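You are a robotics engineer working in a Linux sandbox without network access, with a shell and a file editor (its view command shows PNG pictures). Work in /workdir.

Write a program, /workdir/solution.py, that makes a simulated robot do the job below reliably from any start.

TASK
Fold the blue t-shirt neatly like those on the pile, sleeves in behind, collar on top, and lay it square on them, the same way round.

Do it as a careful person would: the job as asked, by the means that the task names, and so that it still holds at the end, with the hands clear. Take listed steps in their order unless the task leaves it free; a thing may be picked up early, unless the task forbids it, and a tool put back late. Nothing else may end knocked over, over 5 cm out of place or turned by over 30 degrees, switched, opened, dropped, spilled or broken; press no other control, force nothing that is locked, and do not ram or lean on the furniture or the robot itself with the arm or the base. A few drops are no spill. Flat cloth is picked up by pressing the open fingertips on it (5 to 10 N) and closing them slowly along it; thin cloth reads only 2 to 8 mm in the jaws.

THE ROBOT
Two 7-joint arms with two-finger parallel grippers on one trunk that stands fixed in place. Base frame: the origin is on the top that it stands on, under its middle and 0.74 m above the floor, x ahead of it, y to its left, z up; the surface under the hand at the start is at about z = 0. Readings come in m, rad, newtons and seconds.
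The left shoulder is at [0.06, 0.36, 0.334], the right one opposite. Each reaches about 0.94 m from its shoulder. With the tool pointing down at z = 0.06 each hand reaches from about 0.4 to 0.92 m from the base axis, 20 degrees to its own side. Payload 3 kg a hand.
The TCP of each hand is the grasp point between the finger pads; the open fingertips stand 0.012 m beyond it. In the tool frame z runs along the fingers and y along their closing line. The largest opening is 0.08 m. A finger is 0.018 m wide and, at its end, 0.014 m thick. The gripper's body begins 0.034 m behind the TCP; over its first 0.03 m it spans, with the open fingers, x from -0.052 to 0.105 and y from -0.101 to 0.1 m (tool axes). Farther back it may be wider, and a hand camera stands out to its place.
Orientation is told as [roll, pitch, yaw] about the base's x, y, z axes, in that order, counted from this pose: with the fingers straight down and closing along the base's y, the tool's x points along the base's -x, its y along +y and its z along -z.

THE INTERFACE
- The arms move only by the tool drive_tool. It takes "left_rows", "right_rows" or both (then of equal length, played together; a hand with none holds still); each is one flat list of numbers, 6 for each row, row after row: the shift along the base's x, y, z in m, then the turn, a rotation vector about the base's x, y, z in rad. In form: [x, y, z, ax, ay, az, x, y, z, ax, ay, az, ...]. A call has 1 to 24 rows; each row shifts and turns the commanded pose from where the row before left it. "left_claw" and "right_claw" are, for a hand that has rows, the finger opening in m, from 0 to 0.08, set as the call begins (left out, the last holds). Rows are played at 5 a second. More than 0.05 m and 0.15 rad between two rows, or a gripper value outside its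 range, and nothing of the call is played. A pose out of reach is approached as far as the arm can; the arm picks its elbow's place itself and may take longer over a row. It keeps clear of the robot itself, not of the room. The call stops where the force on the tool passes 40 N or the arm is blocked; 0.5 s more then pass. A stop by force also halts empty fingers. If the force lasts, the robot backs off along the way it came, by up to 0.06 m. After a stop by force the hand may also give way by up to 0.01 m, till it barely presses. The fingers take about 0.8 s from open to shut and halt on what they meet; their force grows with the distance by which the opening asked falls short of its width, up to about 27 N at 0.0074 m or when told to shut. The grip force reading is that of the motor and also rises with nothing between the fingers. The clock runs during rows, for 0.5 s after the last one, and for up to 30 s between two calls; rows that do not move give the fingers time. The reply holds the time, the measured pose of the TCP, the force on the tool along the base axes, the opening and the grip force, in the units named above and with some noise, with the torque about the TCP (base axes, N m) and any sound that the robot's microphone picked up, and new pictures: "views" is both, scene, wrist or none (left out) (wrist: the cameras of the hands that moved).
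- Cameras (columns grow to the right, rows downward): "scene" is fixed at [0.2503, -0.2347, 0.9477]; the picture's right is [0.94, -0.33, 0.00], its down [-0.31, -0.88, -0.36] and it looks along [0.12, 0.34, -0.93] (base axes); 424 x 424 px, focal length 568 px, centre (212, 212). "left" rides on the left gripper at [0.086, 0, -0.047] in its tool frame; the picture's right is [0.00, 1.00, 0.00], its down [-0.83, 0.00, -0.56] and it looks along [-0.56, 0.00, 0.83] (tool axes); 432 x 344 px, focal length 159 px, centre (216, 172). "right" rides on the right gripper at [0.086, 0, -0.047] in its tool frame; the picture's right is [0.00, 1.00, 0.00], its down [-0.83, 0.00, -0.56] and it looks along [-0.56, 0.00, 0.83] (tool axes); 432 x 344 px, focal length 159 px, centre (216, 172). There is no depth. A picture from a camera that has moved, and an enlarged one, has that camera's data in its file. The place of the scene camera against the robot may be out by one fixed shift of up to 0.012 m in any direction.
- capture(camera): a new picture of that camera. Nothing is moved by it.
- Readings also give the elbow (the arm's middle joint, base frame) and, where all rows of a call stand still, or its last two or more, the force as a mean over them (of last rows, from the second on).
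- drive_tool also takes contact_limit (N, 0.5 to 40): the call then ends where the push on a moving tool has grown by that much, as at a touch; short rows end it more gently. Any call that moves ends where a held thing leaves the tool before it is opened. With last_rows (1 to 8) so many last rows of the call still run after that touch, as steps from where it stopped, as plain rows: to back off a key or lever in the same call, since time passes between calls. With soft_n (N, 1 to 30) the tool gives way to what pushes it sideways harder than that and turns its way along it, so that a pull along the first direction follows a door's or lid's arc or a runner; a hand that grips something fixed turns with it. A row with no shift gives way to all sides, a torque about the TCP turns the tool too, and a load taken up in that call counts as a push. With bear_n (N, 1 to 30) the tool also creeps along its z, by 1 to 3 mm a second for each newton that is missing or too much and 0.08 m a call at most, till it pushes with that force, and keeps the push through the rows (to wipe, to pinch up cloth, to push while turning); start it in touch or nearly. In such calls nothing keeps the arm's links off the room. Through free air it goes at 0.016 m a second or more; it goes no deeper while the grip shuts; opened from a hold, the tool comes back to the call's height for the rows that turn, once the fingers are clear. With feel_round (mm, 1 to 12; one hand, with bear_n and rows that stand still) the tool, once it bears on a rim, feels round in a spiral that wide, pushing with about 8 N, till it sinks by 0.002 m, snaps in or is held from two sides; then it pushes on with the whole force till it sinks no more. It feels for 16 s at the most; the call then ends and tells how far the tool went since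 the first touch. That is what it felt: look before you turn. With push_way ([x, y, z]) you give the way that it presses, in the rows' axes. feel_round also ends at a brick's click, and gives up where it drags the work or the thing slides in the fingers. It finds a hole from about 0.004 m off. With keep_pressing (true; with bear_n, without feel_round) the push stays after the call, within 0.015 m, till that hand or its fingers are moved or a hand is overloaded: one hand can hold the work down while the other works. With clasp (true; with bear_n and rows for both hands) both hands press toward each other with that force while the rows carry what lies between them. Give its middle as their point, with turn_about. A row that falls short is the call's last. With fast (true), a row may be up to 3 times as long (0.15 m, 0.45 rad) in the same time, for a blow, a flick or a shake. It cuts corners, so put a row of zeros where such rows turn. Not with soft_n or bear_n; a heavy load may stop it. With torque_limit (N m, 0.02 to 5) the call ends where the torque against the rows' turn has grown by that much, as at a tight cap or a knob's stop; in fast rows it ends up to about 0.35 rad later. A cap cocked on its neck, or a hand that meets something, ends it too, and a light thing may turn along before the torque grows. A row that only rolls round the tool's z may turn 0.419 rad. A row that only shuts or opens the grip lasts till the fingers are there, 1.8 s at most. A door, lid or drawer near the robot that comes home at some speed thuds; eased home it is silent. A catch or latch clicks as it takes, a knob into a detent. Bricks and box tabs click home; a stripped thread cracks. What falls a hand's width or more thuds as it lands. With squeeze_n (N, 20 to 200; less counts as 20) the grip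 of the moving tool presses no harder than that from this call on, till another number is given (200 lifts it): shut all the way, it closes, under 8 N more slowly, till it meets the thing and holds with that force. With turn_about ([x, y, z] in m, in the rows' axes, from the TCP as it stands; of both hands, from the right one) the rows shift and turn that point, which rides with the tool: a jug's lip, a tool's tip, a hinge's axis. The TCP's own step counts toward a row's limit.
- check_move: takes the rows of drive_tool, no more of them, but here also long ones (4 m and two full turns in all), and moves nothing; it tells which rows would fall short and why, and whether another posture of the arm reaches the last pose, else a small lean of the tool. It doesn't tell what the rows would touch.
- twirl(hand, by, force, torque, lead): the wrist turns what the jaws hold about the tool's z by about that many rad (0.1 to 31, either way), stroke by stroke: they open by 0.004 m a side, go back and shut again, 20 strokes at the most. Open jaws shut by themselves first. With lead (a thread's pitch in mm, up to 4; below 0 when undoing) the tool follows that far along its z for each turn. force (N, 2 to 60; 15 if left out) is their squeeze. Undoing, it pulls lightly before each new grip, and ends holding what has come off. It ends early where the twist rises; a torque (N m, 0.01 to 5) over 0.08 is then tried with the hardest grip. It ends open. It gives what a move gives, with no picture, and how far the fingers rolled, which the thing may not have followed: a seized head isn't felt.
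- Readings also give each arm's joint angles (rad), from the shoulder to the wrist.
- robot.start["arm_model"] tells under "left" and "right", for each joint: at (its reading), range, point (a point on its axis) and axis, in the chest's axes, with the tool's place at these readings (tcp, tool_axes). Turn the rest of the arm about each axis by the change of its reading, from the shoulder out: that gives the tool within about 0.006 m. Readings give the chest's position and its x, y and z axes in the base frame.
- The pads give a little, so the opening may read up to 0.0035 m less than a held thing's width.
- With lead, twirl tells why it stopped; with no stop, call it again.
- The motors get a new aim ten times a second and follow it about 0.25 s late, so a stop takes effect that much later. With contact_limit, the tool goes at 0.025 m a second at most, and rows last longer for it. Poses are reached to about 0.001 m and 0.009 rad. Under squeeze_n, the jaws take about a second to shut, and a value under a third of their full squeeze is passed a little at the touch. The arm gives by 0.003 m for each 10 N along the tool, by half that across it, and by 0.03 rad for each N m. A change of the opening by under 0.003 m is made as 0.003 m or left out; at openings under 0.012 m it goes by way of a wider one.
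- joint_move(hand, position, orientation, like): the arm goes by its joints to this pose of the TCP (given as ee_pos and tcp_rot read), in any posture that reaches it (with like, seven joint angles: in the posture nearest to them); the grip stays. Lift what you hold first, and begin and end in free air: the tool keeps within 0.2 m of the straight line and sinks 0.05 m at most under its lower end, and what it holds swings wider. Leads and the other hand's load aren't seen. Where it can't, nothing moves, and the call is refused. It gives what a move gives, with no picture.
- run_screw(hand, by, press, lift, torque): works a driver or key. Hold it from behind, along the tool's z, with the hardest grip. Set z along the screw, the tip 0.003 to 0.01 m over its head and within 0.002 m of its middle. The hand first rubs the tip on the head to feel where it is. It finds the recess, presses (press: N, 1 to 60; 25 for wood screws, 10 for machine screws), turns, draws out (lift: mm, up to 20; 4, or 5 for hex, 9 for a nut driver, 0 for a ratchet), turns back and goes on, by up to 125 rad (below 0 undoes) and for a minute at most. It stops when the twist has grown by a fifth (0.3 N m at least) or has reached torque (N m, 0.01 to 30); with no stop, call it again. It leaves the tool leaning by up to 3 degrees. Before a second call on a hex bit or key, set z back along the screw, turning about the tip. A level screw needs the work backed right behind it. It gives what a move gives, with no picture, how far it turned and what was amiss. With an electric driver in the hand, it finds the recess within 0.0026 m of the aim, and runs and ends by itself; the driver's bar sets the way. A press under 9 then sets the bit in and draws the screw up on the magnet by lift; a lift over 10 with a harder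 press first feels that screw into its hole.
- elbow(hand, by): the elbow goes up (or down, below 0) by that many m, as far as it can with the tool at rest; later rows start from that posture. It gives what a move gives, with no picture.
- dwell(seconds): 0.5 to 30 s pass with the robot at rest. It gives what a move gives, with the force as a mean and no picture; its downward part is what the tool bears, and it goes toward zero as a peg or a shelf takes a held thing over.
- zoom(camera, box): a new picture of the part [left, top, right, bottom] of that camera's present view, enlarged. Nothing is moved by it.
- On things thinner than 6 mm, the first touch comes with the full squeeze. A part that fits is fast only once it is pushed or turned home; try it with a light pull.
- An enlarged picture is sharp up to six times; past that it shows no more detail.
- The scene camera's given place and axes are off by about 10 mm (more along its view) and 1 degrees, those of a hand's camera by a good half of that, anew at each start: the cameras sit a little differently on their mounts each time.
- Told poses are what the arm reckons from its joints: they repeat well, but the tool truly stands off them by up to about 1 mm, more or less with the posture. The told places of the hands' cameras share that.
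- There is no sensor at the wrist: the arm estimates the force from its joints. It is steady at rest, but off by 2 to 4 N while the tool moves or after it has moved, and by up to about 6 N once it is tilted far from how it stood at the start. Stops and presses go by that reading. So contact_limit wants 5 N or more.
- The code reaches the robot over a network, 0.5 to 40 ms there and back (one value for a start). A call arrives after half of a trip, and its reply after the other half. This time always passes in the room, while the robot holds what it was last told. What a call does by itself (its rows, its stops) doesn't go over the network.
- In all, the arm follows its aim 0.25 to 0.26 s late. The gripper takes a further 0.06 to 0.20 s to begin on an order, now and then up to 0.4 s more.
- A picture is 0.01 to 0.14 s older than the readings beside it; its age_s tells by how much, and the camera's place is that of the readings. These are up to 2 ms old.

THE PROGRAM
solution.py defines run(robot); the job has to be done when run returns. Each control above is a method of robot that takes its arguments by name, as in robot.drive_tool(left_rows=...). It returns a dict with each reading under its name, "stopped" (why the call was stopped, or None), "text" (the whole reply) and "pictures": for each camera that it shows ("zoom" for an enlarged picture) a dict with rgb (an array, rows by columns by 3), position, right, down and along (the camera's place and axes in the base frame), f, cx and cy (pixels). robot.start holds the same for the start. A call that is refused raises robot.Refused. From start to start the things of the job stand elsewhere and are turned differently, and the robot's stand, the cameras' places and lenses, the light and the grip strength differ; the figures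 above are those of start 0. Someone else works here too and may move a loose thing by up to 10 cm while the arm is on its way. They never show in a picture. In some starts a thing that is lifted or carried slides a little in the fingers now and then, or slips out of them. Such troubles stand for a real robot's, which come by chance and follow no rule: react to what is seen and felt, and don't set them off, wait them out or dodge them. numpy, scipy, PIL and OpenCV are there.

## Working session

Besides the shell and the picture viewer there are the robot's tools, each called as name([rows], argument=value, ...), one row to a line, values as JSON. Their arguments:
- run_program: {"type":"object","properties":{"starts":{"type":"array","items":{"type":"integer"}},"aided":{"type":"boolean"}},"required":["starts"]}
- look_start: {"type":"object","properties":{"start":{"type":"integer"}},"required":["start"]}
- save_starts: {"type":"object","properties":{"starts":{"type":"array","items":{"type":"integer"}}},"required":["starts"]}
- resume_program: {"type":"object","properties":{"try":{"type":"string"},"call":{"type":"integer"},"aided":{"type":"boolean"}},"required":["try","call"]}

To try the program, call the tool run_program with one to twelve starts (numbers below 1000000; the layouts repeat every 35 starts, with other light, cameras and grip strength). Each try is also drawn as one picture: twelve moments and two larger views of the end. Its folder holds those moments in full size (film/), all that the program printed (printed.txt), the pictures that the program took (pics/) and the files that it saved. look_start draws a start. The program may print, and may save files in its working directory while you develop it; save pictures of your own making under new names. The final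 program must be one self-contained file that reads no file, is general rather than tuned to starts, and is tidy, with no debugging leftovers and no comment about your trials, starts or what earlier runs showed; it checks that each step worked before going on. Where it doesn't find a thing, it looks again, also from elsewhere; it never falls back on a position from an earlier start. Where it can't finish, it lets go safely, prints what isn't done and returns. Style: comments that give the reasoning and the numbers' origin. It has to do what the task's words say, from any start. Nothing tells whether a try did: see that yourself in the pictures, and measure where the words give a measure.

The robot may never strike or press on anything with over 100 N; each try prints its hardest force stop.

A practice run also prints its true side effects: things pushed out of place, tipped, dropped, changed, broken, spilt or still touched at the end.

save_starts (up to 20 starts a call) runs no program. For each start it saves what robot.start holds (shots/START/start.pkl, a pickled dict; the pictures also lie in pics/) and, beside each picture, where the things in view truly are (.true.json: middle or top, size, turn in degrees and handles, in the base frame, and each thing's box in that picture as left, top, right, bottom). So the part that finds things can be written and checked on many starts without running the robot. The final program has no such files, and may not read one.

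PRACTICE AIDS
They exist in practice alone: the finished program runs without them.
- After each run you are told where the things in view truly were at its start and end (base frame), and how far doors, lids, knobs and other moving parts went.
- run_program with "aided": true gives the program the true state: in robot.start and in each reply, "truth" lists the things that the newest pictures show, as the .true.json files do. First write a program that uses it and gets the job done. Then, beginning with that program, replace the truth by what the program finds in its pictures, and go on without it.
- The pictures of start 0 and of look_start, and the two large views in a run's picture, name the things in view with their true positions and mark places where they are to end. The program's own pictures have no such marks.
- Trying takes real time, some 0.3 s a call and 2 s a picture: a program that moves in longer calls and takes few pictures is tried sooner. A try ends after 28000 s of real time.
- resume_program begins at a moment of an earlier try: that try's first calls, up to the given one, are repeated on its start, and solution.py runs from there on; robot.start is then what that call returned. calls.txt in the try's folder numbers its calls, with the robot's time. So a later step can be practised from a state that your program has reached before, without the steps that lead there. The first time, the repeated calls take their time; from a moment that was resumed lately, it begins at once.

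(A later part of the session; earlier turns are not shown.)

```bash
cd /workdir; cat src/a_head.py src/b_arms.py
```

```text
"""Fold a crumpled t-shirt and lay it on the pile of folded ones."""
import cv2
import numpy as np
from scipy import ndimage
from scipy.optimize import least_squares
from scipy.spatial.transform import Rotation

HANDS = ("left", "right")
SIDE = {"left": 1.0, "right": -1.0}
OTHER = {"left": "right", "right": "left"}
UP = np.array([0.0, 0.0, 1.0])
QUARTER = np.pi / 2

# The robot, from its description.
SHOULDER = {"left": np.array([0.06, 0.36]), "right": np.array([0.06, -0.36])}
MAST = np.array([0.01, 0.0])          # foot of the camera mast between the arms
CAMERA_AT = np.array([0.086, 0.0, -0.047])
CAMERA_AXES = np.array([[0.0, 1.0, 0.0], [-0.827, 0.0, -0.562], [-0.562, 0.0, 0.827]]).T
TOOL_DOWN = np.diag([-1.0, 1.0, -1.0])   # the tool's axes at roll = pitch = yaw = 0

# The garment, measured in pictures of it lying flat (m). "Along" counts from the hem.
LENGTH = 0.435
HALF_WIDTH = 0.157
PILE_SIZE = np.array([0.229, 0.189])  # a folded shirt, along and across
PILE_TOP = 0.048
FOLD = 0.088                          # the side folds, from the middle line


class Trouble(Exception):
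    """A step did not come out as meant."""


class Stopped(Trouble):
    """The robot ended a move by itself."""


def unit(v):
    return v / np.linalg.norm(v)


def heading(angle):
    return np.array([np.cos(angle), np.sin(angle)])


def bearing(v):
    return np.arctan2(v[1], v[0])


def left_of(v):
    return np.array([-v[1], v[0]])


def distance(xy, place):
    return np.linalg.norm(xy - place, axis=-1)


def wrap(angle):
    return (angle + np.pi) % (2 * np.pi) - np.pi


def at(xy, z):
    return np.array([xy[0], xy[1], z])


class Frame:
    """A place and a direction on the table; frame(a, b) lies a along it and b to its left."""

    def __init__(self, origin, angle):
        self.origin, self.angle = np.asarray(origin, float), float(angle)
        self.along = heading(angle)
        self.across = left_of(self.along)

    def __call__(self, a, b=0.0):
        return self.origin + np.multiply.outer(a, self.along) + np.multiply.outer(b, self.across)

    def local(self, xy):
        return (np.asarray(xy)[..., :2] - self.origin) @ np.stack([self.along, self.across], 1)

    def __repr__(self):
        return f"({self.origin[0]:.3f}, {self.origin[1]:.3f}) at {np.degrees(self.angle):.0f} deg"


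# ---------------------------------------------------------------- arms

def leaned(hand, position, tilt, margin):
    """The tilt (a level rotation vector) with as much lean added as keeps the place in reach.

    The wrist is 0.21 m from the TCP and works from 0.21 to 0.69 m off its shoulder. So it gives way
    outward close to a shoulder or to the mast, and stays behind at full stretch. At the table's
    height the tool stays as upright as it can, so that both fingers touch."""
    z = position[2]
    wrist = position[:2] - 0.2 * left_of(tilt)
    radius = distance(wrist, SHOULDER[hand])
    nearest = np.interp(z, [0.02, 0.06], [0.215, 0.31]) + margin
    farthest = 0.06 + np.sqrt(0.695 ** 2 - min(abs(z - 0.124), 0.6) ** 2) - margin
    lean = (max(nearest - radius, 0) - max(radius - farthest, 0)) * unit(wrist - SHOULDER[hand])
    for post, gap in ((MAST, np.interp(z, [0.03, 0.13], [0.12, 0.21])), (SHOULDER[OTHER[hand]], 0.24 + margin)):
        lean += max(gap - distance(wrist, post), 0) * unit(wrist - post)
    tilt = tilt + left_of(lean) / 0.205
    return tilt * 1.2 / max(np.linalg.norm(tilt), 1.2)


def way(position, yaw=None, tilt=None):
    """A waypoint: the TCP's place, its yaw and its tilt; what is left out stays as it was."""
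    return np.r_[position, np.nan if yaw is None else yaw, (np.nan, np.nan) if tilt is None else tilt]


def wrist_toward(direction):
    """The tilt that brings the wrist this way (a level vector, as long as the angle)."""
    return left_of(direction)


def turned_by(yaw, tilt):
    return Rotation.from_rotvec(np.r_[tilt, 0.0]) * Rotation.from_rotvec(yaw * UP)


def orientation(hand, waypoint, margin=0.0):
    return turned_by(waypoint[3], leaned(hand, waypoint[:3], waypoint[4:], margin))


def underside(hand, waypoint):
    """Points of the fingertips and of the gripper body's lower face at a waypoint."""
    points = [[x, y, -0.034] for x in np.linspace(-0.052, 0.105, 6) for y in np.linspace(-0.1, 0.1, 7)] + [[0.0, 0.0, 0.016]]
    return waypoint[:3] + orientation(hand, waypoint).apply(np.array(points) @ TOOL_DOWN)


def wrist_yaw(hand, xy, yaw):
    """The same yaw, give or take whole turns, nearest to the middle of the last joint's range."""
    middle = bearing(xy - SHOULDER[hand]) - SIDE[hand] * np.pi / 4
    return middle + wrap(yaw - middle)


def yaws_for(places):
    """Yaws that turn the hands' cameras away from each other; the jaws then close across the pair."""
    pair = bearing(places["left"] - places["right"])
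    return {hand: wrist_yaw(hand, places[hand], pair + np.pi * (hand == "left")) for hand in HANDS}


class Arms:
    """Moves through waypoints, and the readings after the last move."""

    def __init__(self, robot):
        self.robot = robot
        self.yaw = {hand: robot.start[hand + "_tcp_rot"][2] for hand in HANDS}
        self.tilt = {hand: np.zeros(2) for hand in HANDS}
        self.read(robot.start)

    def read(self, reply):
        self.position = {hand: np.array(reply[hand + "_ee_pos"]) for hand in HANDS}
        self.rotation = {hand: Rotation.from_euler("xyz", reply[hand + "_tcp_rot"]) for hand in HANDS}
        self.force = {hand: np.array(reply[hand + "_ft_force"]) for hand in HANDS}
        self.opening = {hand: reply[hand + "_opening"] for hand in HANDS}
        for hand in HANDS:
            _, _, z, w = self.rotation[hand].as_quat()
            self.yaw[hand] += wrap(2 * np.arctan2(z, w) - self.yaw[hand])

    def stations(self, paths, step):
        """The waypoints with as many between them as it takes rows; the hands pass theirs together."""
        found = {hand: [way(self.position[hand], self.yaw[hand], self.tilt[hand])] for hand in paths}
        for k in range(max(map(len, paths.values()))):
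            last = {hand: found[hand][-1] for hand in paths}
            goal = {hand: path[min(k, len(path) - 1)] for hand, path in paths.items()}
            goal = {hand: np.where(np.isnan(goal[hand]), last[hand], goal[hand]) for hand in paths}
            count = max(max(distance(goal[hand][:3], last[hand][:3]) / step,
                            distance(goal[hand][3:], last[hand][3:]) / min(6 * step, 0.33)) for hand in paths)
            for hand in paths:
                found[hand] += list(np.linspace(last[hand], goal[hand], max(int(np.ceil(count - 0.01)), 1) + 1)[1:])
        return {hand: np.array(found[hand][1:]) for hand in paths}

    def rows(self, hand, stations, margin=0.0):
        """The rows from the hand's pose through these stations, within the limits of a fast row."""
        position, rotation = self.position[hand], self.rotation[hand]
        rows = []
        for station in stations:
            shift = station[:3] - position
            turn = (orientation(hand, station, margin) * rotation.inv()).as_rotvec()
            shift *= 0.149 / max(np.linalg.norm(shift), 0.149)
            turn *= 0.44 / max(np.linalg.norm(turn), 0.44)
            rows.append(np.r_[shift, turn])
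            position, rotation = position + shift, Rotation.from_rotvec(turn) * rotation
        return np.array(rows)

    def drive(self, rows, claw=None):
        order = {hand + "_rows": rows[hand].ravel().tolist() for hand in rows}
        if claw is not None:
            order.update({hand + "_claw": claw for hand in rows})
        if any((np.linalg.norm(part.reshape(-1, 2, 3), axis=2) > [0.0499, 0.149]).any() for part in rows.values()):
            order["fast"] = True
        reply = self.robot.drive_tool(**order)
        self.read(reply)
        log_move(self, reply)
        if reply["stopped"]:
            raise Stopped(reply["stopped"])

    def go(self, paths, step=0.045, claw=None, within=0.008):
        """Moves the hands through their waypoints, by `step` metres a row at the most.

        A call ends at a row that falls short. The move then goes on from there with more lean."""
        ahead = self.stations(paths, step)
        self.tilt.update({hand: ahead[hand][-1, 4:] for hand in paths})
        margin = 0.0
        while len(next(iter(ahead.values()))):
            self.drive({hand: self.rows(hand, ahead[hand][:24], margin) for hand in paths}, claw)
            off = np.max([distance(ahead[hand][:24, :3], self.position[hand]) for hand in paths], 0)
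            done = len(off)
            if off[-1] > within:
                done, margin = off.argmin(), margin + 0.025
                if margin > 0.06:
                    raise Trouble(f"a hand fell short by {off[-1]:.3f} m")
            ahead = {hand: ahead[hand][done:] for hand in paths}

    def reaches(self, hand, waypoint):
        turn = (orientation(hand, waypoint) * self.rotation[hand].inv()).as_rotvec()
        row = np.r_[waypoint[:3] - self.position[hand], turn]
        return "stretched" not in self.robot.check_move(**{hand + "_rows": row.tolist()})["text"]

    def set_jaws(self, opening, hands=HANDS):
        self.drive({hand: np.zeros((1, 6)) for hand in hands}, opening)

    def holds(self, hand):
        """Empty jaws read 0; a single layer of this cloth reads about a millimetre."""
        return 0.0006 < self.opening[hand] < 0.03
```

```bash
cd /workdir; cat src/c_vision.py
```

```text
# ---------------------------------------------------------------- pictures

CELL = 0.002                          # side of a cell of the table's map (m)
GRID = np.stack(np.meshgrid(np.arange(-0.1, 0.95, CELL), np.arange(-0.8, 0.8, CELL), indexing="ij"), -1)


def project(picture, points):
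    rays = points - picture["position"]
    depth = np.maximum(rays @ picture["along"], 1e-6)
    return (picture["cx"] + picture["f"] * (rays @ picture["right"]) / depth - 0.5,
            picture["cy"] + picture["f"] * (rays @ picture["down"]) / depth - 0.5)


def cell_of(xy):
    return (np.asarray(xy) - GRID[0, 0]) / CELL


def sample(layer, xy):
    """The values of a map at places on the table."""
    return ndimage.map_coordinates(layer.astype(np.float32), np.moveaxis(cell_of(xy), -1, 0), order=1, mode="nearest")


def disc(radius):
    n = 2 * int(round(radius / CELL)) + 1
    return cv2.getStructuringElement(cv2.MORPH_ELLIPSE, (n, n))


def opened(mask, radius):
    return cv2.morphologyEx(mask.astype(np.uint8), cv2.MORPH_OPEN, disc(radius)) > 0


def grown(mask, radius):
    return cv2.dilate(mask.astype(np.uint8), disc(radius)) > 0


def blobs(mask, least_area):
    """The connected parts of a mask, the largest first."""
    labels, count = ndimage.label(mask)
    areas = np.bincount(labels.ravel(), minlength=count + 1) * CELL ** 2
    return [labels == k for k in np.argsort(-areas) if k and areas[k] >= least_area]


def area(mask):
    return mask.sum() * CELL ** 2


def outline(mask):
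    """A blob's border as points on the table, anticlockwise, a cell or so apart."""
    contours, _ = cv2.findContours(mask.astype(np.uint8), cv2.RETR_EXTERNAL, cv2.CHAIN_APPROX_NONE)
    points = GRID[0, 0] + max(contours, key=len)[:, 0, ::-1] * CELL
    return points if cv2.contourArea(points.astype(np.float32), oriented=True) > 0 else points[::-1]


class View:
    """A picture laid onto the level plane at height z, and what its colours show."""

    def __init__(self, picture, z=0.004):
        self.picture = picture
        u, v = project(picture, np.dstack([GRID, np.full(GRID.shape[:2], z)]))
        rows, columns = picture["rgb"].shape[:2]
        self.seen = (u >= 0) & (u <= columns - 1) & (v >= 0) & (v <= rows - 1)
        self.rgb = cv2.remap(picture["rgb"].astype(np.float32), u.astype(np.float32), v.astype(np.float32),
                             cv2.INTER_LINEAR, borderMode=cv2.BORDER_REPLICATE)
        r, g, b = np.moveaxis(cv2.GaussianBlur(self.rgb, (0, 0), 0.7), -1, 0)
        # Blue against red reads 0.15 to 0.45 on the cloth, in light and shadow alike, and below -0.08 on
        # wood and floor. The grey robot and the cloth's blurred rim both read about 0, so such a
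        # reading counts only right beside true blue.
        blueness = (b - r) / (b + r + 8)
        room = self.seen & (np.linalg.norm(GRID - MAST, axis=-1) > 0.075) & (GRID[..., 0] > 0.02)
        sure = opened(room & (blueness > 0.11) & (b > 0.9 * g), 0.002)
        blue = room & grown(sure, 0.006) & (blueness > -0.03)
        # The print's red and yellow arcs are the warm band round its green one. The floor is just as
        # warm, and the band may reach a folded edge: so only bays and holes in the blue count.
        warm = ndimage.binary_fill_holes(~opened(~blue, 0.03)) & (blueness < -0.15)
        green = opened(room & (g > 1.15 * r) & (g > 0.88 * b), 0.002)
        self.arcs = ndimage.binary_propagation(warm & grown(green, 0.008), mask=warm & grown(green, 0.034))
        self.cloth = ndimage.binary_fill_holes(blue | grown(self.arcs | green & grown(self.arcs, 0.02), 0.002))


class Table:
    """The table's far and right edges: the lines where the bright wood ends."""

    def __init__(self, view):
        bright = np.log(cv2.GaussianBlur(view.rgb[..., 1], (0, 0), 1.5) + 10)

        def step(normal, distances, stretch):
            """How much brighter it is just inside than just outside of each line."""
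            points = distances[:, None, None] * normal + stretch[None, :, None] * left_of(normal)
            rise = sample(bright, points - 0.008 * normal) - sample(bright, points + 0.008 * normal)
            return (np.clip(rise, -0.5, 0.5) * sample(view.seen, points)).mean(1)

        distances, stretch = np.arange(0.3, 0.85, 0.004), np.arange(-0.35, 0.55, 0.01)
        angles = np.radians(np.arange(-70, 70.1, 1.0))
        steps = np.array([step(heading(a), distances, stretch) for a in angles])
        steps = ndimage.uniform_filter1d(steps, 3, axis=1)
        i, j = np.unravel_index(steps.argmax(), steps.shape)
        self.sure = steps[i, j] > 0.15
        self.out, self.far = heading(angles[i]), distances[j]
        sides = step(-left_of(self.out), distances, np.arange(self.far - 0.25, self.far, 0.01))
        self.right = distances[sides.argmax()] if sides.max() > 0.2 else distances[-1]

    def beyond(self, xy):
        """How far a place lies off the table (below 0: on it)."""
        xy = np.asarray(xy)
        return np.maximum(xy @ self.out - self.far, -xy @ left_of(self.out) - self.right)


def rectangle(mask):
    """The smallest rectangle round a blob: a frame in its middle along its longer side, and its size."""
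    middle, size, degrees = cv2.minAreaRect(outline(mask).astype(np.float32))
    longer = int(size[1] > size[0])
    return Frame(middle, np.radians(degrees) + longer * QUARTER), np.array([size[longer], size[1 - longer]]) + CELL


def find_pile(view, table):
    """The folded shirts: a frame in their middle that points from the collar to the fold, and their mask.

    They are the blue rectangle with the whole print on it; the print lies toward the fold."""
    best = None
    for blob in blobs(opened(view.cloth & (table.beyond(GRID) < 0.04), 0.012), 0.025):
        frame, size = rectangle(blob)
        arc = blob & view.arcs
        misfit = np.abs(size - PILE_SIZE).max()
        if misfit < 0.04 and area(blob) > 0.8 * size.prod() and area(arc) > 0.001:
            if frame.local(GRID[arc].mean(0))[0] < 0:
                frame = Frame(frame.origin, wrap(frame.angle + np.pi))
            # The collar's two points are lost in the mask, so the middle is counted from the fold.
            frame = Frame(frame((size[0] - PILE_SIZE[0]) / 2), frame.angle)
            if best is None or misfit < best[0]:
                best = (misfit, frame, blob)
    return best[1:] if best else (None, None)


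class Eye:
    """The left hand's camera, looking straight down. Its told place and axes are some 5 mm and half
    a degree out, which would miss a corner; a few views of one landmark measure that error."""

    def __init__(self, arms):
        self.arms = arms
        self.error = np.zeros(6)      # a turn and a shift in the camera's own axes

    @staticmethod
    def over(xy, height, yaw=0.0, pitch=0.6):
        """The waypoint that puts the camera there. It looks 0.6 rad off the fingers: straight down at that pitch."""
        tilt = wrist_toward(pitch * heading(yaw))
        position = at(xy, height) - turned_by(yaw, tilt).apply(TOOL_DOWN @ CAMERA_AT)
        return way(position, yaw, tilt)

    def facing(self, xy, height):
        """A waypoint with that place in the middle of what the fingers leave free of the picture."""
        out = xy - SHOULDER["left"]
        radius = np.clip(np.linalg.norm(out), 0.33, 0.53)
        return self.over(SHOULDER["left"] + radius * unit(out), height, bearing(out),
                         0.33 - np.arctan2(np.linalg.norm(out) - radius, height))

    def corrected(self, picture, error):
        axes = np.stack([picture[key] for key in ("right", "down", "along")], 1)
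        true_axes = axes @ Rotation.from_rotvec(error[:3]).as_matrix()
        return dict(picture, position=picture["position"] + axes @ error[3:],
                    right=true_axes[:, 0], down=true_axes[:, 1], along=true_axes[:, 2])

    def picture(self, hand="left", region=None):
        """A picture, enlarged on the points of `region` if these are given."""
        robot = self.arms.robot
        picture = robot.capture(camera=hand)["pictures"][hand] if region is None else None
        if region is not None:
            lens = robot.start["pictures"][hand]
            tool = self.arms.rotation[hand].as_matrix() @ TOOL_DOWN
            axes = tool @ CAMERA_AXES
            u, v = project(dict(lens, position=self.arms.position[hand] + tool @ CAMERA_AT,
                                right=axes[:, 0], down=axes[:, 1], along=axes[:, 2]), region)
            rows, columns = lens["rgb"].shape[:2]
            box = np.clip([u.min(), v.min(), u.max(), v.max()], [0, 0, 40, 40], [columns - 40, rows - 40, columns, rows])
            picture = robot.zoom(camera=hand, box=[int(b) for b in box])["pictures"]["zoom"]
        picture = {key: np.asarray(value) if isinstance(value, list) else value for key, value in picture.items()}
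        return self.corrected(picture, self.error) if hand == "left" else picture

    def calibrate(self, sightings):
        """Sightings are pairs of a picture and the place where it shows the same point of the pile's top."""
        pixels = [project(picture, at(xy, PILE_TOP)) for picture, xy in sightings]

        def misfit(x):
            seen = [np.subtract(project(self.corrected(picture, x[:6]), at(x[6:], PILE_TOP)), pixel) / picture["f"]
                    for (picture, _), pixel in zip(sightings, pixels)]
            # A sighting is good to 0.001 rad; the mount to 0.01 rad and 0.005 m.
            return np.r_[np.ravel(seen) / 0.001, x[:3] / 0.01, x[3:6] / 0.005]

        fit = least_squares(misfit, np.r_[np.zeros(6), np.median([xy for _, xy in sightings], 0)], loss="soft_l1", x_scale=0.01)
        self.error = fit.x[:6]
        log("calibration", fit.x.round(4), fit.fun.round(1))


def square(xy, half, z=0.0):
    return np.array([at(xy + half * np.array([i, j]), z) for i in (-1, 1) for j in (-1, 1)])


def inside(mask, tip, radius):
    """The middle of the cloth near a point of its border."""
    return GRID[mask & (distance(GRID, tip) < radius)].mean(0)


def far_tips(mask):
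    """The two corners at a heap's ends. Of corners about equally far apart, those with more room from the mast win."""
    points = outline(mask)
    outermost = points[(points @ heading(np.radians(np.arange(360)))).argmax(0)]
    votes = (distance(points[:, None], outermost[None]) < 0.006).sum(1)     # the degrees that the hull turns there
    near = distance(points[:, None], points[None]) < 0.012
    corners = points[(votes >= 20) & (votes == (near * votes).max(1))]
    room = distance(corners, MAST)
    merit = distance(corners[:, None], corners[None]) + 0.25 * (room[:, None] + room[None])
    return corners[list(np.unravel_index(merit.argmax(), merit.shape))]


def chest_of(arcs):
    """A frame on the print that points away from the collar: the arcs are widest across the shirt and open downward."""
    found = blobs(arcs, 0.003)
    if not found:
        raise Trouble("the print does not show")
    points = GRID[found[0]]
    middle = points.mean(0)
    frame = Frame(middle, bearing(np.linalg.svd(points - middle, full_matrices=False)[2][1]))
    a, b = frame.local(points).T
    return frame if np.mean(a * b ** 2) > 0 else Frame(middle, wrap(frame.angle + np.pi))
```

```bash
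cd /workdir; cat src/d_plan.py src/z_dev.py src/x6.py
```

```text
# ---------------------------------------------------------------- where to work

def excess(v):
    """The cost of overstepping a limit by v metres, with a mild wish for 5 cm to spare."""
    return np.maximum(v, 0) ** 2 + 0.02 * np.maximum(v + 0.05, 0) ** 2


class Room:
    """The free part of the table, and the search for a place on it for each step."""

    ORIGINS = np.stack(np.meshgrid(np.arange(0.13, 0.5, 0.01), np.arange(-0.3, 0.15, 0.01)), -1).reshape(-1, 2)

    def __init__(self, table, pile):
        self.table, self.pile = table, pile

    def off_pile(self, xy):
        """How far a place is from the pile (below 0: on it)."""
        out = np.abs(self.pile.local(xy)) - PILE_SIZE / 2
        return np.linalg.norm(np.maximum(out, 0), axis=-1) + np.minimum(out.max(-1), 0)

    def cloth(self, xy):
        """The cost of cloth lying there. The board under the pile shows 2 cm all round."""
        cost = excess(self.table.beyond(xy) + 0.005) + excess(0.025 - self.off_pile(xy))
        return cost + excess(0.11 - distance(xy, MAST)) + sum(excess(0.11 - distance(xy, s)) for s in SHOULDER.values())

    def patch(self, frame, start, end, half):
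        """The mean cost of a rectangle of cloth."""
        return np.mean([self.cloth(frame(a, b)) for a in np.linspace(start, end, 4) for b in np.linspace(-half, half, 4)], 0)

    def hand(self, hand, xy, nearest=0.17):
        """The cost of a hand passing there; it can lean to come that near to its shoulder."""
        radius = distance(xy, SHOULDER[hand])
        across = np.minimum(0.2 - xy[..., 0], -SIDE[hand] * xy[..., 1])     # the forearm must clear the mast
        return 3 * (excess(nearest - radius) + excess(radius - 0.745) + excess(0.18 - distance(xy, MAST))
                    + excess(0.3 - distance(xy, SHOULDER[OTHER[hand]])) + excess(across))

    def pinch(self, hand, xy):
        return self.hand(hand, xy, 0.225) + 3 * (excess(self.table.beyond(xy) + 0.04) + excess(0.07 - self.off_pile(xy)))

    def best(self, cost, angles, liked):
        """The frame with the least cost. `cost` gets a frame that stands for all origins at once."""
        found = []
        for angle in np.radians(angles):
            costs = cost(Frame(self.ORIGINS, angle)) + 3e-4 * (angle - np.radians(liked)) ** 2
            found.append((costs.min(), Frame(self.ORIGINS[costs.argmin()], angle)))
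        return min(found, key=lambda pair: pair[0])

    def for_spreading(self):
        """The middle of the hem, pointing the way that the hands go on laying."""
        def cost(f):
            total = 4 * self.patch(f, 0.0, 0.12, 0.17) + 2 * self.patch(f, 0.12, 0.27, 0.2)
            for hand, s in SIDE.items():
                total += self.pinch(hand, f(0.0, s * 0.16))
                total += self.hand(hand, f(-0.06, s * 0.217)) + self.hand(hand, f(0.25, s * 0.217))
            return total
        return self.best(cost, range(-30, 31, 5), 0)[1]

    def at_hem(self, frame):
        """The cost of pinching the hem where a frame stands that points off the shirt."""
        return self.pinch("left", frame(0.0)) + 2 * excess(self.table.beyond(frame(0.02, -0.075)))

    def for_laying_flat(self):
        """The top of the collar, pointing to the hem.

        Where the table is short, the hem may end on the pile or over the edge, to be drawn back later."""
        def cost(f, drawn):
            total = self.pinch("right", f(0.05, -FOLD)) + 6 * self.patch(f, 0.0, 0.22, HALF_WIDTH)
            total += 3 * excess(0.155 - distance(f(0.0), MAST)) + 0.3 * self.patch(f, 0.22, LENGTH, HALF_WIDTH)
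            total += self.hand("right", f(0.05 - drawn, -FOLD), 0.19) + 0.1 * drawn ** 2
            total += self.at_hem(Frame(f(LENGTH - 0.02 - drawn, -FOLD), f.angle))
            for hand, s in SIDE.items():
                total += self.hand(hand, f(0.0, s * 0.15)) + self.hand(hand, f(LENGTH - 0.03, s * 0.15))
                total += 0.5 * self.cloth(f(0.15, s * 0.22))
            return total
        found = [self.best(lambda f: cost(f, drawn), range(-15, 46, 5), 0) for drawn in (0.0, 0.04, 0.08, 0.12)]
        return min(found, key=lambda pair: pair[0])[1]

    def for_drawing_in(self, shoulder, hem):
        """Where to pull the shoulder so that the hem, which trails behind it, comes onto free table."""
        steps = np.arange(-0.2, 0.011, 0.01)
        span = distance(shoulder, hem)

        def cost(place):
            line = Frame(place, bearing(hem - place))
            trailing = Frame(line(min(span, distance(place, hem))), line.angle)
            return self.hand("right", place, 0.19) + 2 * self.at_hem(trailing) + 0.1 * distance(place, shoulder) ** 2
        return min((shoulder + [x, y] for x in steps for y in steps), key=cost)

    def for_strip(self):
        """The middle of the shirt with its sides folded in, pointing from the collar to the hem."""
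        def cost(f):
            total = self.pinch("left", f(0.0, 0.07)) + self.pinch("right", f(0.0, -0.07))
            total += 40 * self.patch(f, -0.225, 0.225, 0.1)
            for hand, s in SIDE.items():
                total += self.hand(hand, f(s * 0.2, 0.135)) + self.hand(hand, f(s * 0.2, -FOLD), 0.21)
                total += excess(0.06 - self.off_pile(f(s * 0.2, -FOLD)))
            return total
        return self.best(cost, range(0, 96, 5), 20)[1]


import os, time, json
np.set_printoptions(precision=3,suppress=True,linewidth=200)
_LOG=open('log.txt','a'); _T0=time.time()
try: START=int(os.getcwd().split('start')[-1].split('_')[0])
except ValueError: START=-1
def log(*a): print(*a,file=_LOG,flush=True)
def log_move(arms,r):
    log(f"[{time.time()-_T0:5.0f} {r['clock']:5.1f}]",r['stopped'] or '',*[f"| {h[0]} {arms.position[h]} y{np.degrees(arms.yaw[h]):.0f} F{arms.force[h].round(1)} o{arms.opening[h]*1000:.1f}" for h in HANDS])
    if 'short' in r['text'] or 'as far' in r['text']: log('   TEXT',[l for l in r['text'].split('\n') if 'short' in l or 'as far' in l])
import pickle
_KEPT={}
def keep(tag,p):
    _KEPT[tag]=dict(p); pickle.dump(_KEPT,open('kept.pkl','wb'))
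def mark(tag,pts):
    _KEPT[tag]['marks']=np.array(list(pts)); pickle.dump(_KEPT,open('kept.pkl','wb'))
def snap(j,tag,cams=('left','right')):
    for c in cams: keep(tag+c[0],j.eye.picture(c))
A=(.014,.014,45,90,.04,.011); B=(.008,.012,45,90,.034,.008); C=(.005,.014,0,0,.036,-.002); D=(.012,.012,45,45,.04,.006); E=(.005,.014,0,90,.036,.002); F=(.01,.012,25,25,.036,.002)
V=dict(yaw1=(0.85,0.0),hem=A,tilt1=0.55,wipe=0.035,flap=0.076,inset=0.025,op2=0.03,widths=(0.163,0.176),z2=0.035,tilt2=0.3,
 fold=0.226,halfD=0.047,splay=0.33,opD=0.06,lowD=0.017,zD=0.03,tiltD=0.4,wipeD=0.02,endD=0.09)
V.update({107:dict(hem=A),112:dict(hem=A,opD=0.068,endD=0.086),120:dict(hem=A,opD=0.053,endD=0.093),132:dict(hem=B),118:dict(hem=B,tiltD=0.55),124:dict(hem=C),133:dict(hem=C,tiltD=0.25),
 110:dict(hem=C,opD=0.068,endD=0.086,tiltD=0.55),117:dict(hem=D,opD=0.053,endD=0.093),109:dict(hem=D),135:dict(hem=E,halfD=0.052),138:dict(hem=F,halfD=0.052)}.get(START,{}))
def run(robot):
    j=Job(robot)
    try:
        c=j.survey()
        f=j.spread(j.see_shirt(c,0.19,'heap'))
        f=j.lay_flat(j.see_shirt(f(0.14),0.29,'s1'),f)
        f=j.fold_sides(j.see_shirt(f(0.2),0.3,'flat'),f)
        j.fold_and_stack(j.see_shirt(f(0.0),0.27,'strip'),f)
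        p=j.room.pile.origin
        keep('end',j.look_from(j.eye.facing(p,0.52),square(p,0.19,0.05)))
        keep('side',j.look_from(j.eye.over(p+[0.06,-0.24],0.2,1.2,0.0),square(p,0.16,0.05)))
    except Trouble as e:
        log('TROUBLE',e); print('TROUBLE',e); snap(j,'trouble')
    _KEPT['pile']=(j.room.pile.origin,j.room.pile.angle); keep('last',{})
```

```bash
cd /workdir; cat src/e_job.py
```

```text
# ---------------------------------------------------------------- the job

PARK = {"left": way([0.45, 0.3, 0.4], -1.0, (0.0, 0.0)), "right": way([0.42, -0.45, 0.38], 0.5, (0.0, 0.0))}


def corner(points, frame, end, side):
    """The corner of an outline at one end (+1, -1) of a frame and on one side of it."""
    a, b = (frame.local(points) * [end, side]).T
    return points[np.argmax(np.where(a > a.max() - 0.09, a + b, -np.inf))]


class Job:
    def __init__(self, robot):
        self.arms = Arms(robot)
        self.eye = Eye(self.arms)

    # ------------------------------------------------------------ looking

    def look_from(self, pose, region=None):
        paths = {"left": [pose, pose]}
        if not self.arms.holds("right") or self.arms.opening["right"] > 0.02:
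            if distance(self.arms.position["right"], PARK["right"][:3]) > 0.02:
                paths["right"] = [PARK["right"]]
        self.arms.go(paths, step=0.1, claw=0.08, within=0.1)
        return self.eye.picture(region=region)

    def survey(self):
        overview = self.look_from(self.eye.over((0.5, 0.05), 0.6))
        table = Table(View(overview))
        pile, _ = find_pile(View(overview, PILE_TOP), table)
        sightings = []
        for xy, height, yaw in (((0.5, 0.05), 0.6, 0.0), ((0.38, 0.2), 0.5, -2.8), ((0.45, 0.3), 0.5, -1.4),
                                ((0.55, 0.3), 0.32, 0.0), ((0.55, 0.4), 0.52, 0.0)):
            picture = self.look_from(self.eye.over(xy, height, yaw), square(pile.origin, 0.17, PILE_TOP))
            view = View(picture, PILE_TOP)
            arcs = view.arcs & (np.abs(pile.local(GRID)) < 0.09).all(-1)
            if area(arcs) > 0.001:
                sightings.append((picture, GRID[arcs].mean(0)))
        self.eye.calibrate(sightings)
        overview = self.eye.corrected(overview, self.eye.error)
        table = Table(View(overview))
        found, mask = find_pile(View(self.eye.corrected(picture, self.eye.error), PILE_TOP), table)
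        log("pile", pile, found, found and rectangle(mask)[1], "table", table.far, np.degrees(bearing(table.out)))
        self.room = Room(table, found or pile)
        return GRID[self.shirt_in(View(overview))].mean(0)

    def shirt_in(self, view):
        # The pile's top hides the table behind it as well.
        camera = view.picture["position"]
        above = camera[:2] + (GRID - camera[:2]) * (1 - PILE_TOP / camera[2])
        free = (np.minimum(self.room.off_pile(GRID), self.room.off_pile(above)) > 0.012) & (self.room.table.beyond(GRID) < 0.04)
        found = blobs(opened(view.cloth & free, 0.003), 0.01)
        if not found:
            raise Trouble("the shirt is not in view")
        return found[0]

    def see_shirt(self, xy, half=0.3, tag="", height=0.52):
        """Looks down on a place; the shirt's mask."""
        self.view = View(self.look_from(self.eye.facing(xy, height), square(xy, half)))
        keep(tag, self.view.picture)
        return self.shirt_in(self.view)

    # ------------------------------------------------------------ handling

    def pinch(self, places, yaws, opening, low=0.014, over=0.16, splay=0.0, tag=""):
        arms = self.arms
        out, aside = {h: np.zeros(2) for h in places}, 0.0
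        if len(places) == 2:
            line = places["left"] - places["right"]
            out, aside = {h: SIDE[h] * unit(line) for h in HANDS}, max(0.17 - np.linalg.norm(line) / 2, 0.0)
        arms.go({h: [way(at(places[h] + aside * out[h], 0.3), yaws[h], wrist_toward(splay * out[h])),
                     way(at(places[h], over)), way(at(places[h], 0.07))] for h in places}, step=0.09, claw=opening)
        snap(self, tag + "over", list(places))
        try:
            arms.go({h: [way(at(places[h], low + above)) for above in (0.022, 0.01, 0.005, 0.002, 0.0)] for h in places})
        except Stopped:
            print("stop on touching", tag)
        for _ in range(3):
            try:
                arms.set_jaws(0.0, places)
                break
            except Stopped:
                print("stop on shutting", tag)
        if not all(arms.holds(h) for h in places):
            raise Trouble("a pinch caught no cloth")

    def let_go(self, onward, opening=0.03):
        """Opens the jaws. The cloth's end stands upright in them, so they leave onward and stroke it down."""
        arms = self.arms
        arms.set_jaws(opening)
        ends = {h: arms.position[h][:2] + onward for h in HANDS}
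        arms.go({h: [way(at(ends[h], arms.position[h][2] + 0.008)), way(at(ends[h], arms.position[h][2] + 0.06)),
                     way(at(ends[h], 0.22))] for h in HANDS}, step=0.07, within=0.05)

    def lift(self, height, spread=0.0, shift=0.0):
        held = self.arms.position
        apart = unit((held["left"] - held["right"])[:2])
        self.arms.go({h: [way(at(held[h][:2] + SIDE[h] * spread * apart + shift, height))] for h in HANDS})

    def beside(self, hand, frame, half, point, splay=0.0, ridge=QUARTER):
        """One hand's waypoint for a point (along, height[, forward tilt]) of a path side by side.

        It is raised as far as it takes to clear the table and the pile."""
        s = SIDE[hand]
        place = frame(point[0], s * half)
        waypoint = way(at(place, point[1]), wrist_yaw(hand, place, frame.angle - s * ridge),
                       wrist_toward(sum(point[2:]) * frame.along + s * splay * frame.across))
        points = underside(hand, waypoint)
        waypoint[2] += max(np.max(0.012 + PILE_TOP * (self.room.off_pile(points) < 0.012) - points[:, 2]), 0.0)
        return waypoint

    def abreast(self, frame, half, profile, right=None, splay=0.0, step=0.045, ridge=QUARTER):
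        """The hands go side by side, `half` off the frame's line, through a profile; the right may have its own.

        On the way to its first point they circle their common middle, so that they keep their distance."""
        arms = self.arms
        paths = {h: [self.beside(h, frame, half, point, splay, ridge) for point in points]
                 for h, points in (("left", profile), ("right", right or profile))}
        line = arms.position["left"] - arms.position["right"]
        angle = frame.angle + wrap(bearing(line) - QUARTER - frame.angle)
        begin = np.r_[arms.position["right"] + line / 2, angle, np.linalg.norm(line) / 2]
        end = np.r_[frame(profile[0][0]), profile[0][1], frame.angle, half]
        for h in HANDS:
            arc = []
            for part in np.linspace(0, 1, 2 + int(abs(frame.angle - angle) / 0.35))[1:-1]:
                x, y, z, turned, reach = begin + part * (end - begin)
                arc.append(self.beside(h, Frame((x, y), turned), reach, (0.0, z), splay))
                arc[-1][3] = arms.yaw[h] + part * (paths[h][0][3] - arms.yaw[h])
            paths[h] = arc + paths[h]
        arms.go(paths, step)

    # ------------------------------------------------------------ the steps

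    def spread(self, mask):
        frame = self.room.for_spreading()
        ends = dict(zip(HANDS, sorted(far_tips(mask), key=lambda tip: -tip[1])))
        tips = {h: inside(mask, ends[h], 0.023) for h in HANDS}
        yaws = yaws_for(tips)
        yaws = {h: yaws[h] + V["yaw1"][k] for k, h in enumerate(HANDS)}
        log("spread", frame, tips, [area(mask & (distance(GRID, ends[h]) < 0.03)) / np.pi / 0.03 ** 2 for h in HANDS])
        self.pinch(tips, yaws, 0.048, low=0.0148, over=0.2, tag="1")
        middle = (tips["left"] + tips["right"]) / 2
        self.lift(0.22, 0.012, 0.3 * (frame(0.05) - middle))
        profile = [(-0.02, 0.43), (-0.075, 0.37), (-0.04, 0.29), (0.15, 0.115)]
        self.abreast(frame, 0.22, profile + [(0.245, 0.03)], step=0.05)
        self.let_go(0.015 * frame.along, 0.035)
        return frame

    def lay_flat(self, mask, lying):
        points = outline(mask)
        corners = {h: corner(points, lying, -1, SIDE[h]) for h in HANDS}
        hem = Frame((corners["left"] + corners["right"]) / 2, bearing(corners["left"] - corners["right"]) - QUARTER)
        a, b, pinched, laid, opening, wider = V["hem"]
        places = {h: corners[h] + a * hem.along - b * SIDE[h] * hem.across for h in HANDS}
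        yaws = {h: wrist_yaw(h, places[h], hem.angle - SIDE[h] * np.radians(pinched)) for h in HANDS}
        frame = self.room.for_laying_flat()
        width = distance(corners["left"], corners["right"])
        log("hem", hem, width, "flat", frame)
        mark("s1", places.values())
        if abs(width - 0.307) > 0.03:
            raise Trouble("no hem")
        self.pinch(places, yaws, opening, tag="2")
        half = 0.154 - b + wider
        self.lift(0.2, 0.0, 0.08 * hem.along)
        self.abreast(frame, half, [(0.05, 0.5), (-0.035, 0.48), (-0.02, 0.43), (LENGTH - 0.105, 0.09, V["tilt1"] / 2),
                                   (LENGTH - 0.04, 0.03, V["tilt1"])], ridge=np.radians(laid))
        snap(self, "2laid")
        self.let_go(V["wipe"] * frame.along)
        return frame

    def hem_point(self, mask, lying):
        """A frame on the hem at the right fold, pointing off the shirt."""
        points = outline(mask)
        right = corner(points, lying, 1, -1)
        a, b = (lying.local(points) - lying.local(right)).T
        edge = points[(np.abs(a) < 0.06) & (b > 0.03) & (np.abs(distance(points, right) - V["flap"]) < 0.012)]
        if not len(edge):
            raise Trouble("the hem does not show")
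        return Frame(edge.mean(0), bearing(edge.mean(0) - right) - QUARTER)

    def fold_sides(self, mask, lying):
        arms = self.arms
        chest = chest_of(mask & self.view.arcs)
        a, b = chest.local(outline(mask)).T
        shoulder = a[np.abs(b + FOLD) < 0.012]
        top = np.median(shoulder[shoulder < 0])
        places = {"right": chest(top + V["inset"], -FOLD)}
        places["left"] = places["right"] + 0.368 * lying.along
        drawn = self.room.for_drawing_in(places["right"], places["left"])
        mark("flat", [*places.values(), drawn])
        arms.go({"left": [PARK["left"]]}, step=0.1, within=0.1)
        self.pinch({"right": places["right"]}, yaws_for(places), V["op2"], tag="3")
        line = Frame(drawn, bearing(places["left"] - drawn))
        first = places["right"] + 0.3 * (drawn - places["right"])
        arms.go({"right": [way(at(first, 0.035)), way(at(drawn, 0.045), wrist_yaw("right", drawn, line.angle))]}, step=0.03, within=0.06)
        drawn = arms.position["right"][:2]
        hem = self.hem_point(self.see_shirt(line(0.33), 0.17, "flat2", 0.42), line)
        places = {"right": drawn, "left": hem(-0.018)}
        frame = self.room.for_strip()
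        span = distance(places["left"], places["right"])
        log("hem", hem, "chest", chest, "top", round(top, 3), "span", round(span, 3), "strip", frame)
        mark("flat2", places.values())
        self.pinch({"left": places["left"]}, yaws_for(places), V["op2"], tag="3")
        span = np.clip(span + 0.008, 0.36, 0.378)
        # The hands go side by side across the strip: toward its left edge, then back to the right one.
        sweep = Frame(frame(0.2 - span / 2), frame.angle - QUARTER)
        hem_end, collar_end = ([(FOLD - w + 0.16, 0.38), (FOLD - w + 0.15, 0.33), (FOLD - w - 0.023, w - 0.002),
                                (FOLD - w + 0.057, w - 0.027), (FOLD - 0.05, 0.075, V["tilt2"] / 2), (FOLD, V["z2"], V["tilt2"])]
                               for w in V["widths"])
        self.lift(0.15, 0.003, 0.03 * (line.across + line.along))
        self.abreast(sweep, span / 2, hem_end[:1], collar_end[:1])
        snap(self, "3hang")
        self.abreast(sweep, span / 2, hem_end[1:], collar_end[1:], step=0.035)
        snap(self, "3laid")
        self.let_go(0.015 * sweep.along, 0.025)
        return frame

    def fold_and_stack(self, mask, lying):
        pile = self.room.pile
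        strip, size = rectangle(mask)
        strip = Frame(strip.origin, lying.angle + wrap(2 * (strip.angle - lying.angle)) / 2)
        cells = GRID[mask]
        a, b = strip.local(cells).T
        along = np.arange(-0.16, 0.161, 0.02)
        edges = np.array([(b[np.abs(a - k) < 0.01].min(), b[np.abs(a - k) < 0.01].max()) for k in along])
        slope, offset = np.polyfit(along[:13], edges[:13].mean(1), 1)
        log("strip", strip, size, "print", strip.local(GRID[mask & self.view.arcs]).mean(0), "slope", round(slope, 3), "edges", *edges[::4])
        strip = Frame(strip(0.0, offset), strip.angle + slope)
        middle = Frame(strip(strip.local(cells)[:, 0].min() + V["fold"]), strip.angle)
        half, splay = V["halfD"], V["splay"]
        places = {h: middle(0.0, s * half) for h, s in SIDE.items()}
        mark("strip", places.values())
        self.pinch(places, yaws_for(places), V["opD"], low=V["lowD"], splay=splay, tag="4")
        half += 0.001
        top = PILE_TOP
        self.lift(0.08)
        self.lift(top + 0.27, 0.001)
        snap(self, "4hang")
        self.abreast(pile, half, [(-0.12, top + 0.25)], splay=splay, step=0.04)
        for height, tilt in [(V["zD"], V["tiltD"])] + [(h, 0.0) for h in np.arange(0.03, 0.1, 0.01)]:
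            last = (V["endD"] - 0.6 * (height - 0.03), top + height, tilt)
            if self.arms.reaches("right", self.beside("right", pile, half, last, splay)):
                break
        log("last", last)
        self.abreast(pile, half, [(-0.12, top + 0.215), (-0.045, top + 0.155), (last[0] - 0.035, last[1] + 0.03, tilt / 2), last],
                     splay=splay, step=0.03)
        snap(self, "4laid")
        self.let_go(V["wipeD"] * pile.along)
```

```bash
cd /workdir; cat dev.py; cat v.py; ls runs/013_start107 runs/013_start107/pics; cat t8.py; cat t10.py; cat mock2.py
```

```text
import json,numpy as np,cv2,glob
from PIL import Image
from sheet import sheet
def load(p):
    d={k:(np.array(v) if isinstance(v,list) else v) for k,v in json.load(open(p[:-4]+'.json')).items()}
    d['rgb']=np.array(Image.open(p).convert('RGB')); return d
def proj(p,P):
    P=np.asarray(P,float)-p['position']; d=P@p['along']
    return np.stack([p['cx']+p['f']*(P@p['right'])/d,p['cy']+p['f']*(P@p['down'])/d],-1)
"""v.py RUN tag[,tag] [starts] : ortho views (tags heap s1 flat strip end) or raw pictures"""
import sys,pickle
exec(open('t4.py').read().split('import time')[0])
def kept(run,s): return pickle.load(open(f'runs/{run}_start{s}/kept.pkl','rb'))
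def ortho(p,c,ang,half,n,z=0.004,gamma=0.65):
    F=Frame(c,ang); a,b=np.meshgrid(np.linspace(half,-half,n),np.linspace(half,-half,n),indexing='ij')
    Q=F(a,0*a)+np.multiply.outer(b,F.across); u,v=project(p,np.dstack([Q,0*a+z]))
    im=cv2.remap(p['rgb'],u.astype('f4'),v.astype('f4'),cv2.INTER_CUBIC); im=(255*(im/255.)**gamma).astype('u1')
    return im,lambda q:tuple(int(round(x)) for x in ((half-F.local(q))/(2*half)*(n-1))[::-1])
def tile(K,tag,n):
    if tag not in K: return np.zeros((n,n,3),'u1')
    p=K[tag]
    if tag.rstrip('0123456789_') in('heap','s','flat','strip','end'):
        if tag.startswith('end'):
            c,ang=K['pile']; im,px=ortho(p,c,ang,.17,n,.058); F=Frame(c,ang)
            cv2.polylines(im,[np.array([px(F(i*.1145,j*.0945)) for i,j in((1,1),(1,-1),(-1,-1),(-1,1))])],True,(0,255,0),1); return im
        m=View(p).cloth
        if 'pile' in K: m=m&(distance(GRID,K['pile'][0])>.16)
        m=blobs(m,.005); c=GRID[m[0]].mean(0) if m else np.array([.35,0])
        im,px=ortho(p,c,0,.17 if tag=='heap' else .29,n)
        for q in p.get('marks',[]): cv2.circle(im,px(q),3,(255,0,0),-1)
        return im
    im=(255*(p['rgb']/255.)**.7).astype('u1'); return cv2.resize(im,(n,int(n*im.shape[0]/im.shape[1])),interpolation=cv2.INTER_AREA)
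if __name__=='__main__':
    run=sys.argv[1]; tags=sys.argv[2].split(',')
    starts=sys.argv[3].split(',') if len(sys.argv)>3 and sys.argv[3]!='all' else sorted((d.split('start')[1] for d in glob.glob(f'runs/{run}_start*')),key=int)
    n=int(sys.argv[4]) if len(sys.argv)>4 else 320
    ims=[];lab=[]
    for s in starts:
        try: K=kept(run,s)
        except Exception: continue
        for t in tags:
            if t in K or len(tags)>1: ims.append(tile(K,t,n)); lab.append(f'{s} {t}')
    sheet(ims,'/tmp/a.png',int(sys.argv[5]) if len(sys.argv)>5 else 4 if len(tags) in(1,2,4) else len(tags),1,lab)
runs/013_start107:
calls.txt
film
film.png
log.txt
pics
printed.txt
solution.py

runs/013_start107/pics:
000_left.json
000_left.png
000_right.json
000_right.png
000_scene.json
000_scene.png
002_left.json
002_left.png
exec(open('v.py').read().split("if __name__")[0])
L=json.load(open('layouts.json'))
for d in sorted(glob.glob('runs/01[02]_start*')):
    run,s=d[5:8],int(d.split('start')[1]); K=kept(run,s); p=K['heap']; l=L[str(s%35)]; c=np.array(l['heap']); H=Frame(c,bearing(np.array(l['neck'])-c))
    m=View(p).cloth&(distance(GRID,c)<.17); m=blobs(opened(m,.003),.005)[0]
    t=sorted(far_tips(m),key=lambda q:-q[1]); out=[]
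    for tag in('flat','strip','end'):
        if tag in K:
            w=View(K[tag],.05 if tag=='end' else .004); out.append([round(area(b),4) for b in blobs(w.arcs,0)])
    print(s,H.local(t[0]),H.local(t[1]),H.local(inside(m,t[0],.023)),H.local(inside(m,t[1],.023)),*[np.array(o) for o in out])
exec(open('t2.py').read().replace("'z_dev.py'","'d_plan.py','z_dev.py'"))
import time
ims=[]
for s in (2,8,11,12,17,19,27,7,13,24,45,66):
    p=load(f'runs/008_start{s}/pics/002_left.png')
    v=View(p); T=Table(v); f,m=find_pile(View(p,0.04),T); R=Room(T,f); t0=time.time()
    b=R.for_laying_flat(); sh,hm=b(.05,-FOLD),b(.415,-FOLD); q=R.for_drawing_in(sh,hm); h2=q+unit(hm-q)*min(.365,distance(hm,q))
    print(s,b,'shoulder',sh,'->',q,'hem',h2,'edge',T.beyond(h2).round(3),'pile',R.off_pile(h2).round(3),'hands',b(0,.15),b(0,-.15),b(.405,-.15),round(time.time()-t0,1))
    im=v.rgb.astype('u1').copy(); L=.435
    def poly(pts,col): cv2.polylines(im,[np.array([cell_of(q)[::-1] for q in pts]).astype('i4')],True,col,2)
    poly([b(*q) for q in[(0,.06),(.075,.175),(.15,.23),(.2,.157),(L,.157),(L,-.157),(.2,-.157),(.15,-.23),(.075,-.175),(0,-.06)]],(0,255,0))
    poly([q,h2],(255,0,0)); poly([sh,hm],(255,255,255))
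    ims.append(im[::-1,::-1][150:,170:680])
sheet(ims,'/tmp/a.png',4,0.7)
exec(open('mock.py').read().split("if __name__")[0])
os.chdir('/tmp'); open('/tmp/log.txt','w'); os.chdir('/workdir'); m=Mock(30); j=Job(m)
ld=load; 
T=Table(View(ld('runs/008_start45/pics/002_left.png'))); j.room=Room(T,Frame((0.47,0.318),0))
import glob
import pickle; K=pickle.load(open('runs/012_start75/kept.pkl','rb')); pics=[K[t] for t in('heap','s1','flat','flat','strip')]
os.chdir('/tmp')
j.look_from(j.eye.facing(np.array([.42,-.05]),.52),square(np.array([.44,.27]),.17,.048))
j.look_from=lambda *a,**k:pics.pop(0)
f=j.spread(j.see_shirt(np.array([.4,0]),tag='heap'))
f=j.lay_flat(j.see_shirt(f(.14),tag='s1'),f); f=j.fold_sides(j.see_shirt(f(.14),tag='flat'),f); j.fold_and_stack(j.see_shirt(f(.14),tag='strip'),f)
```

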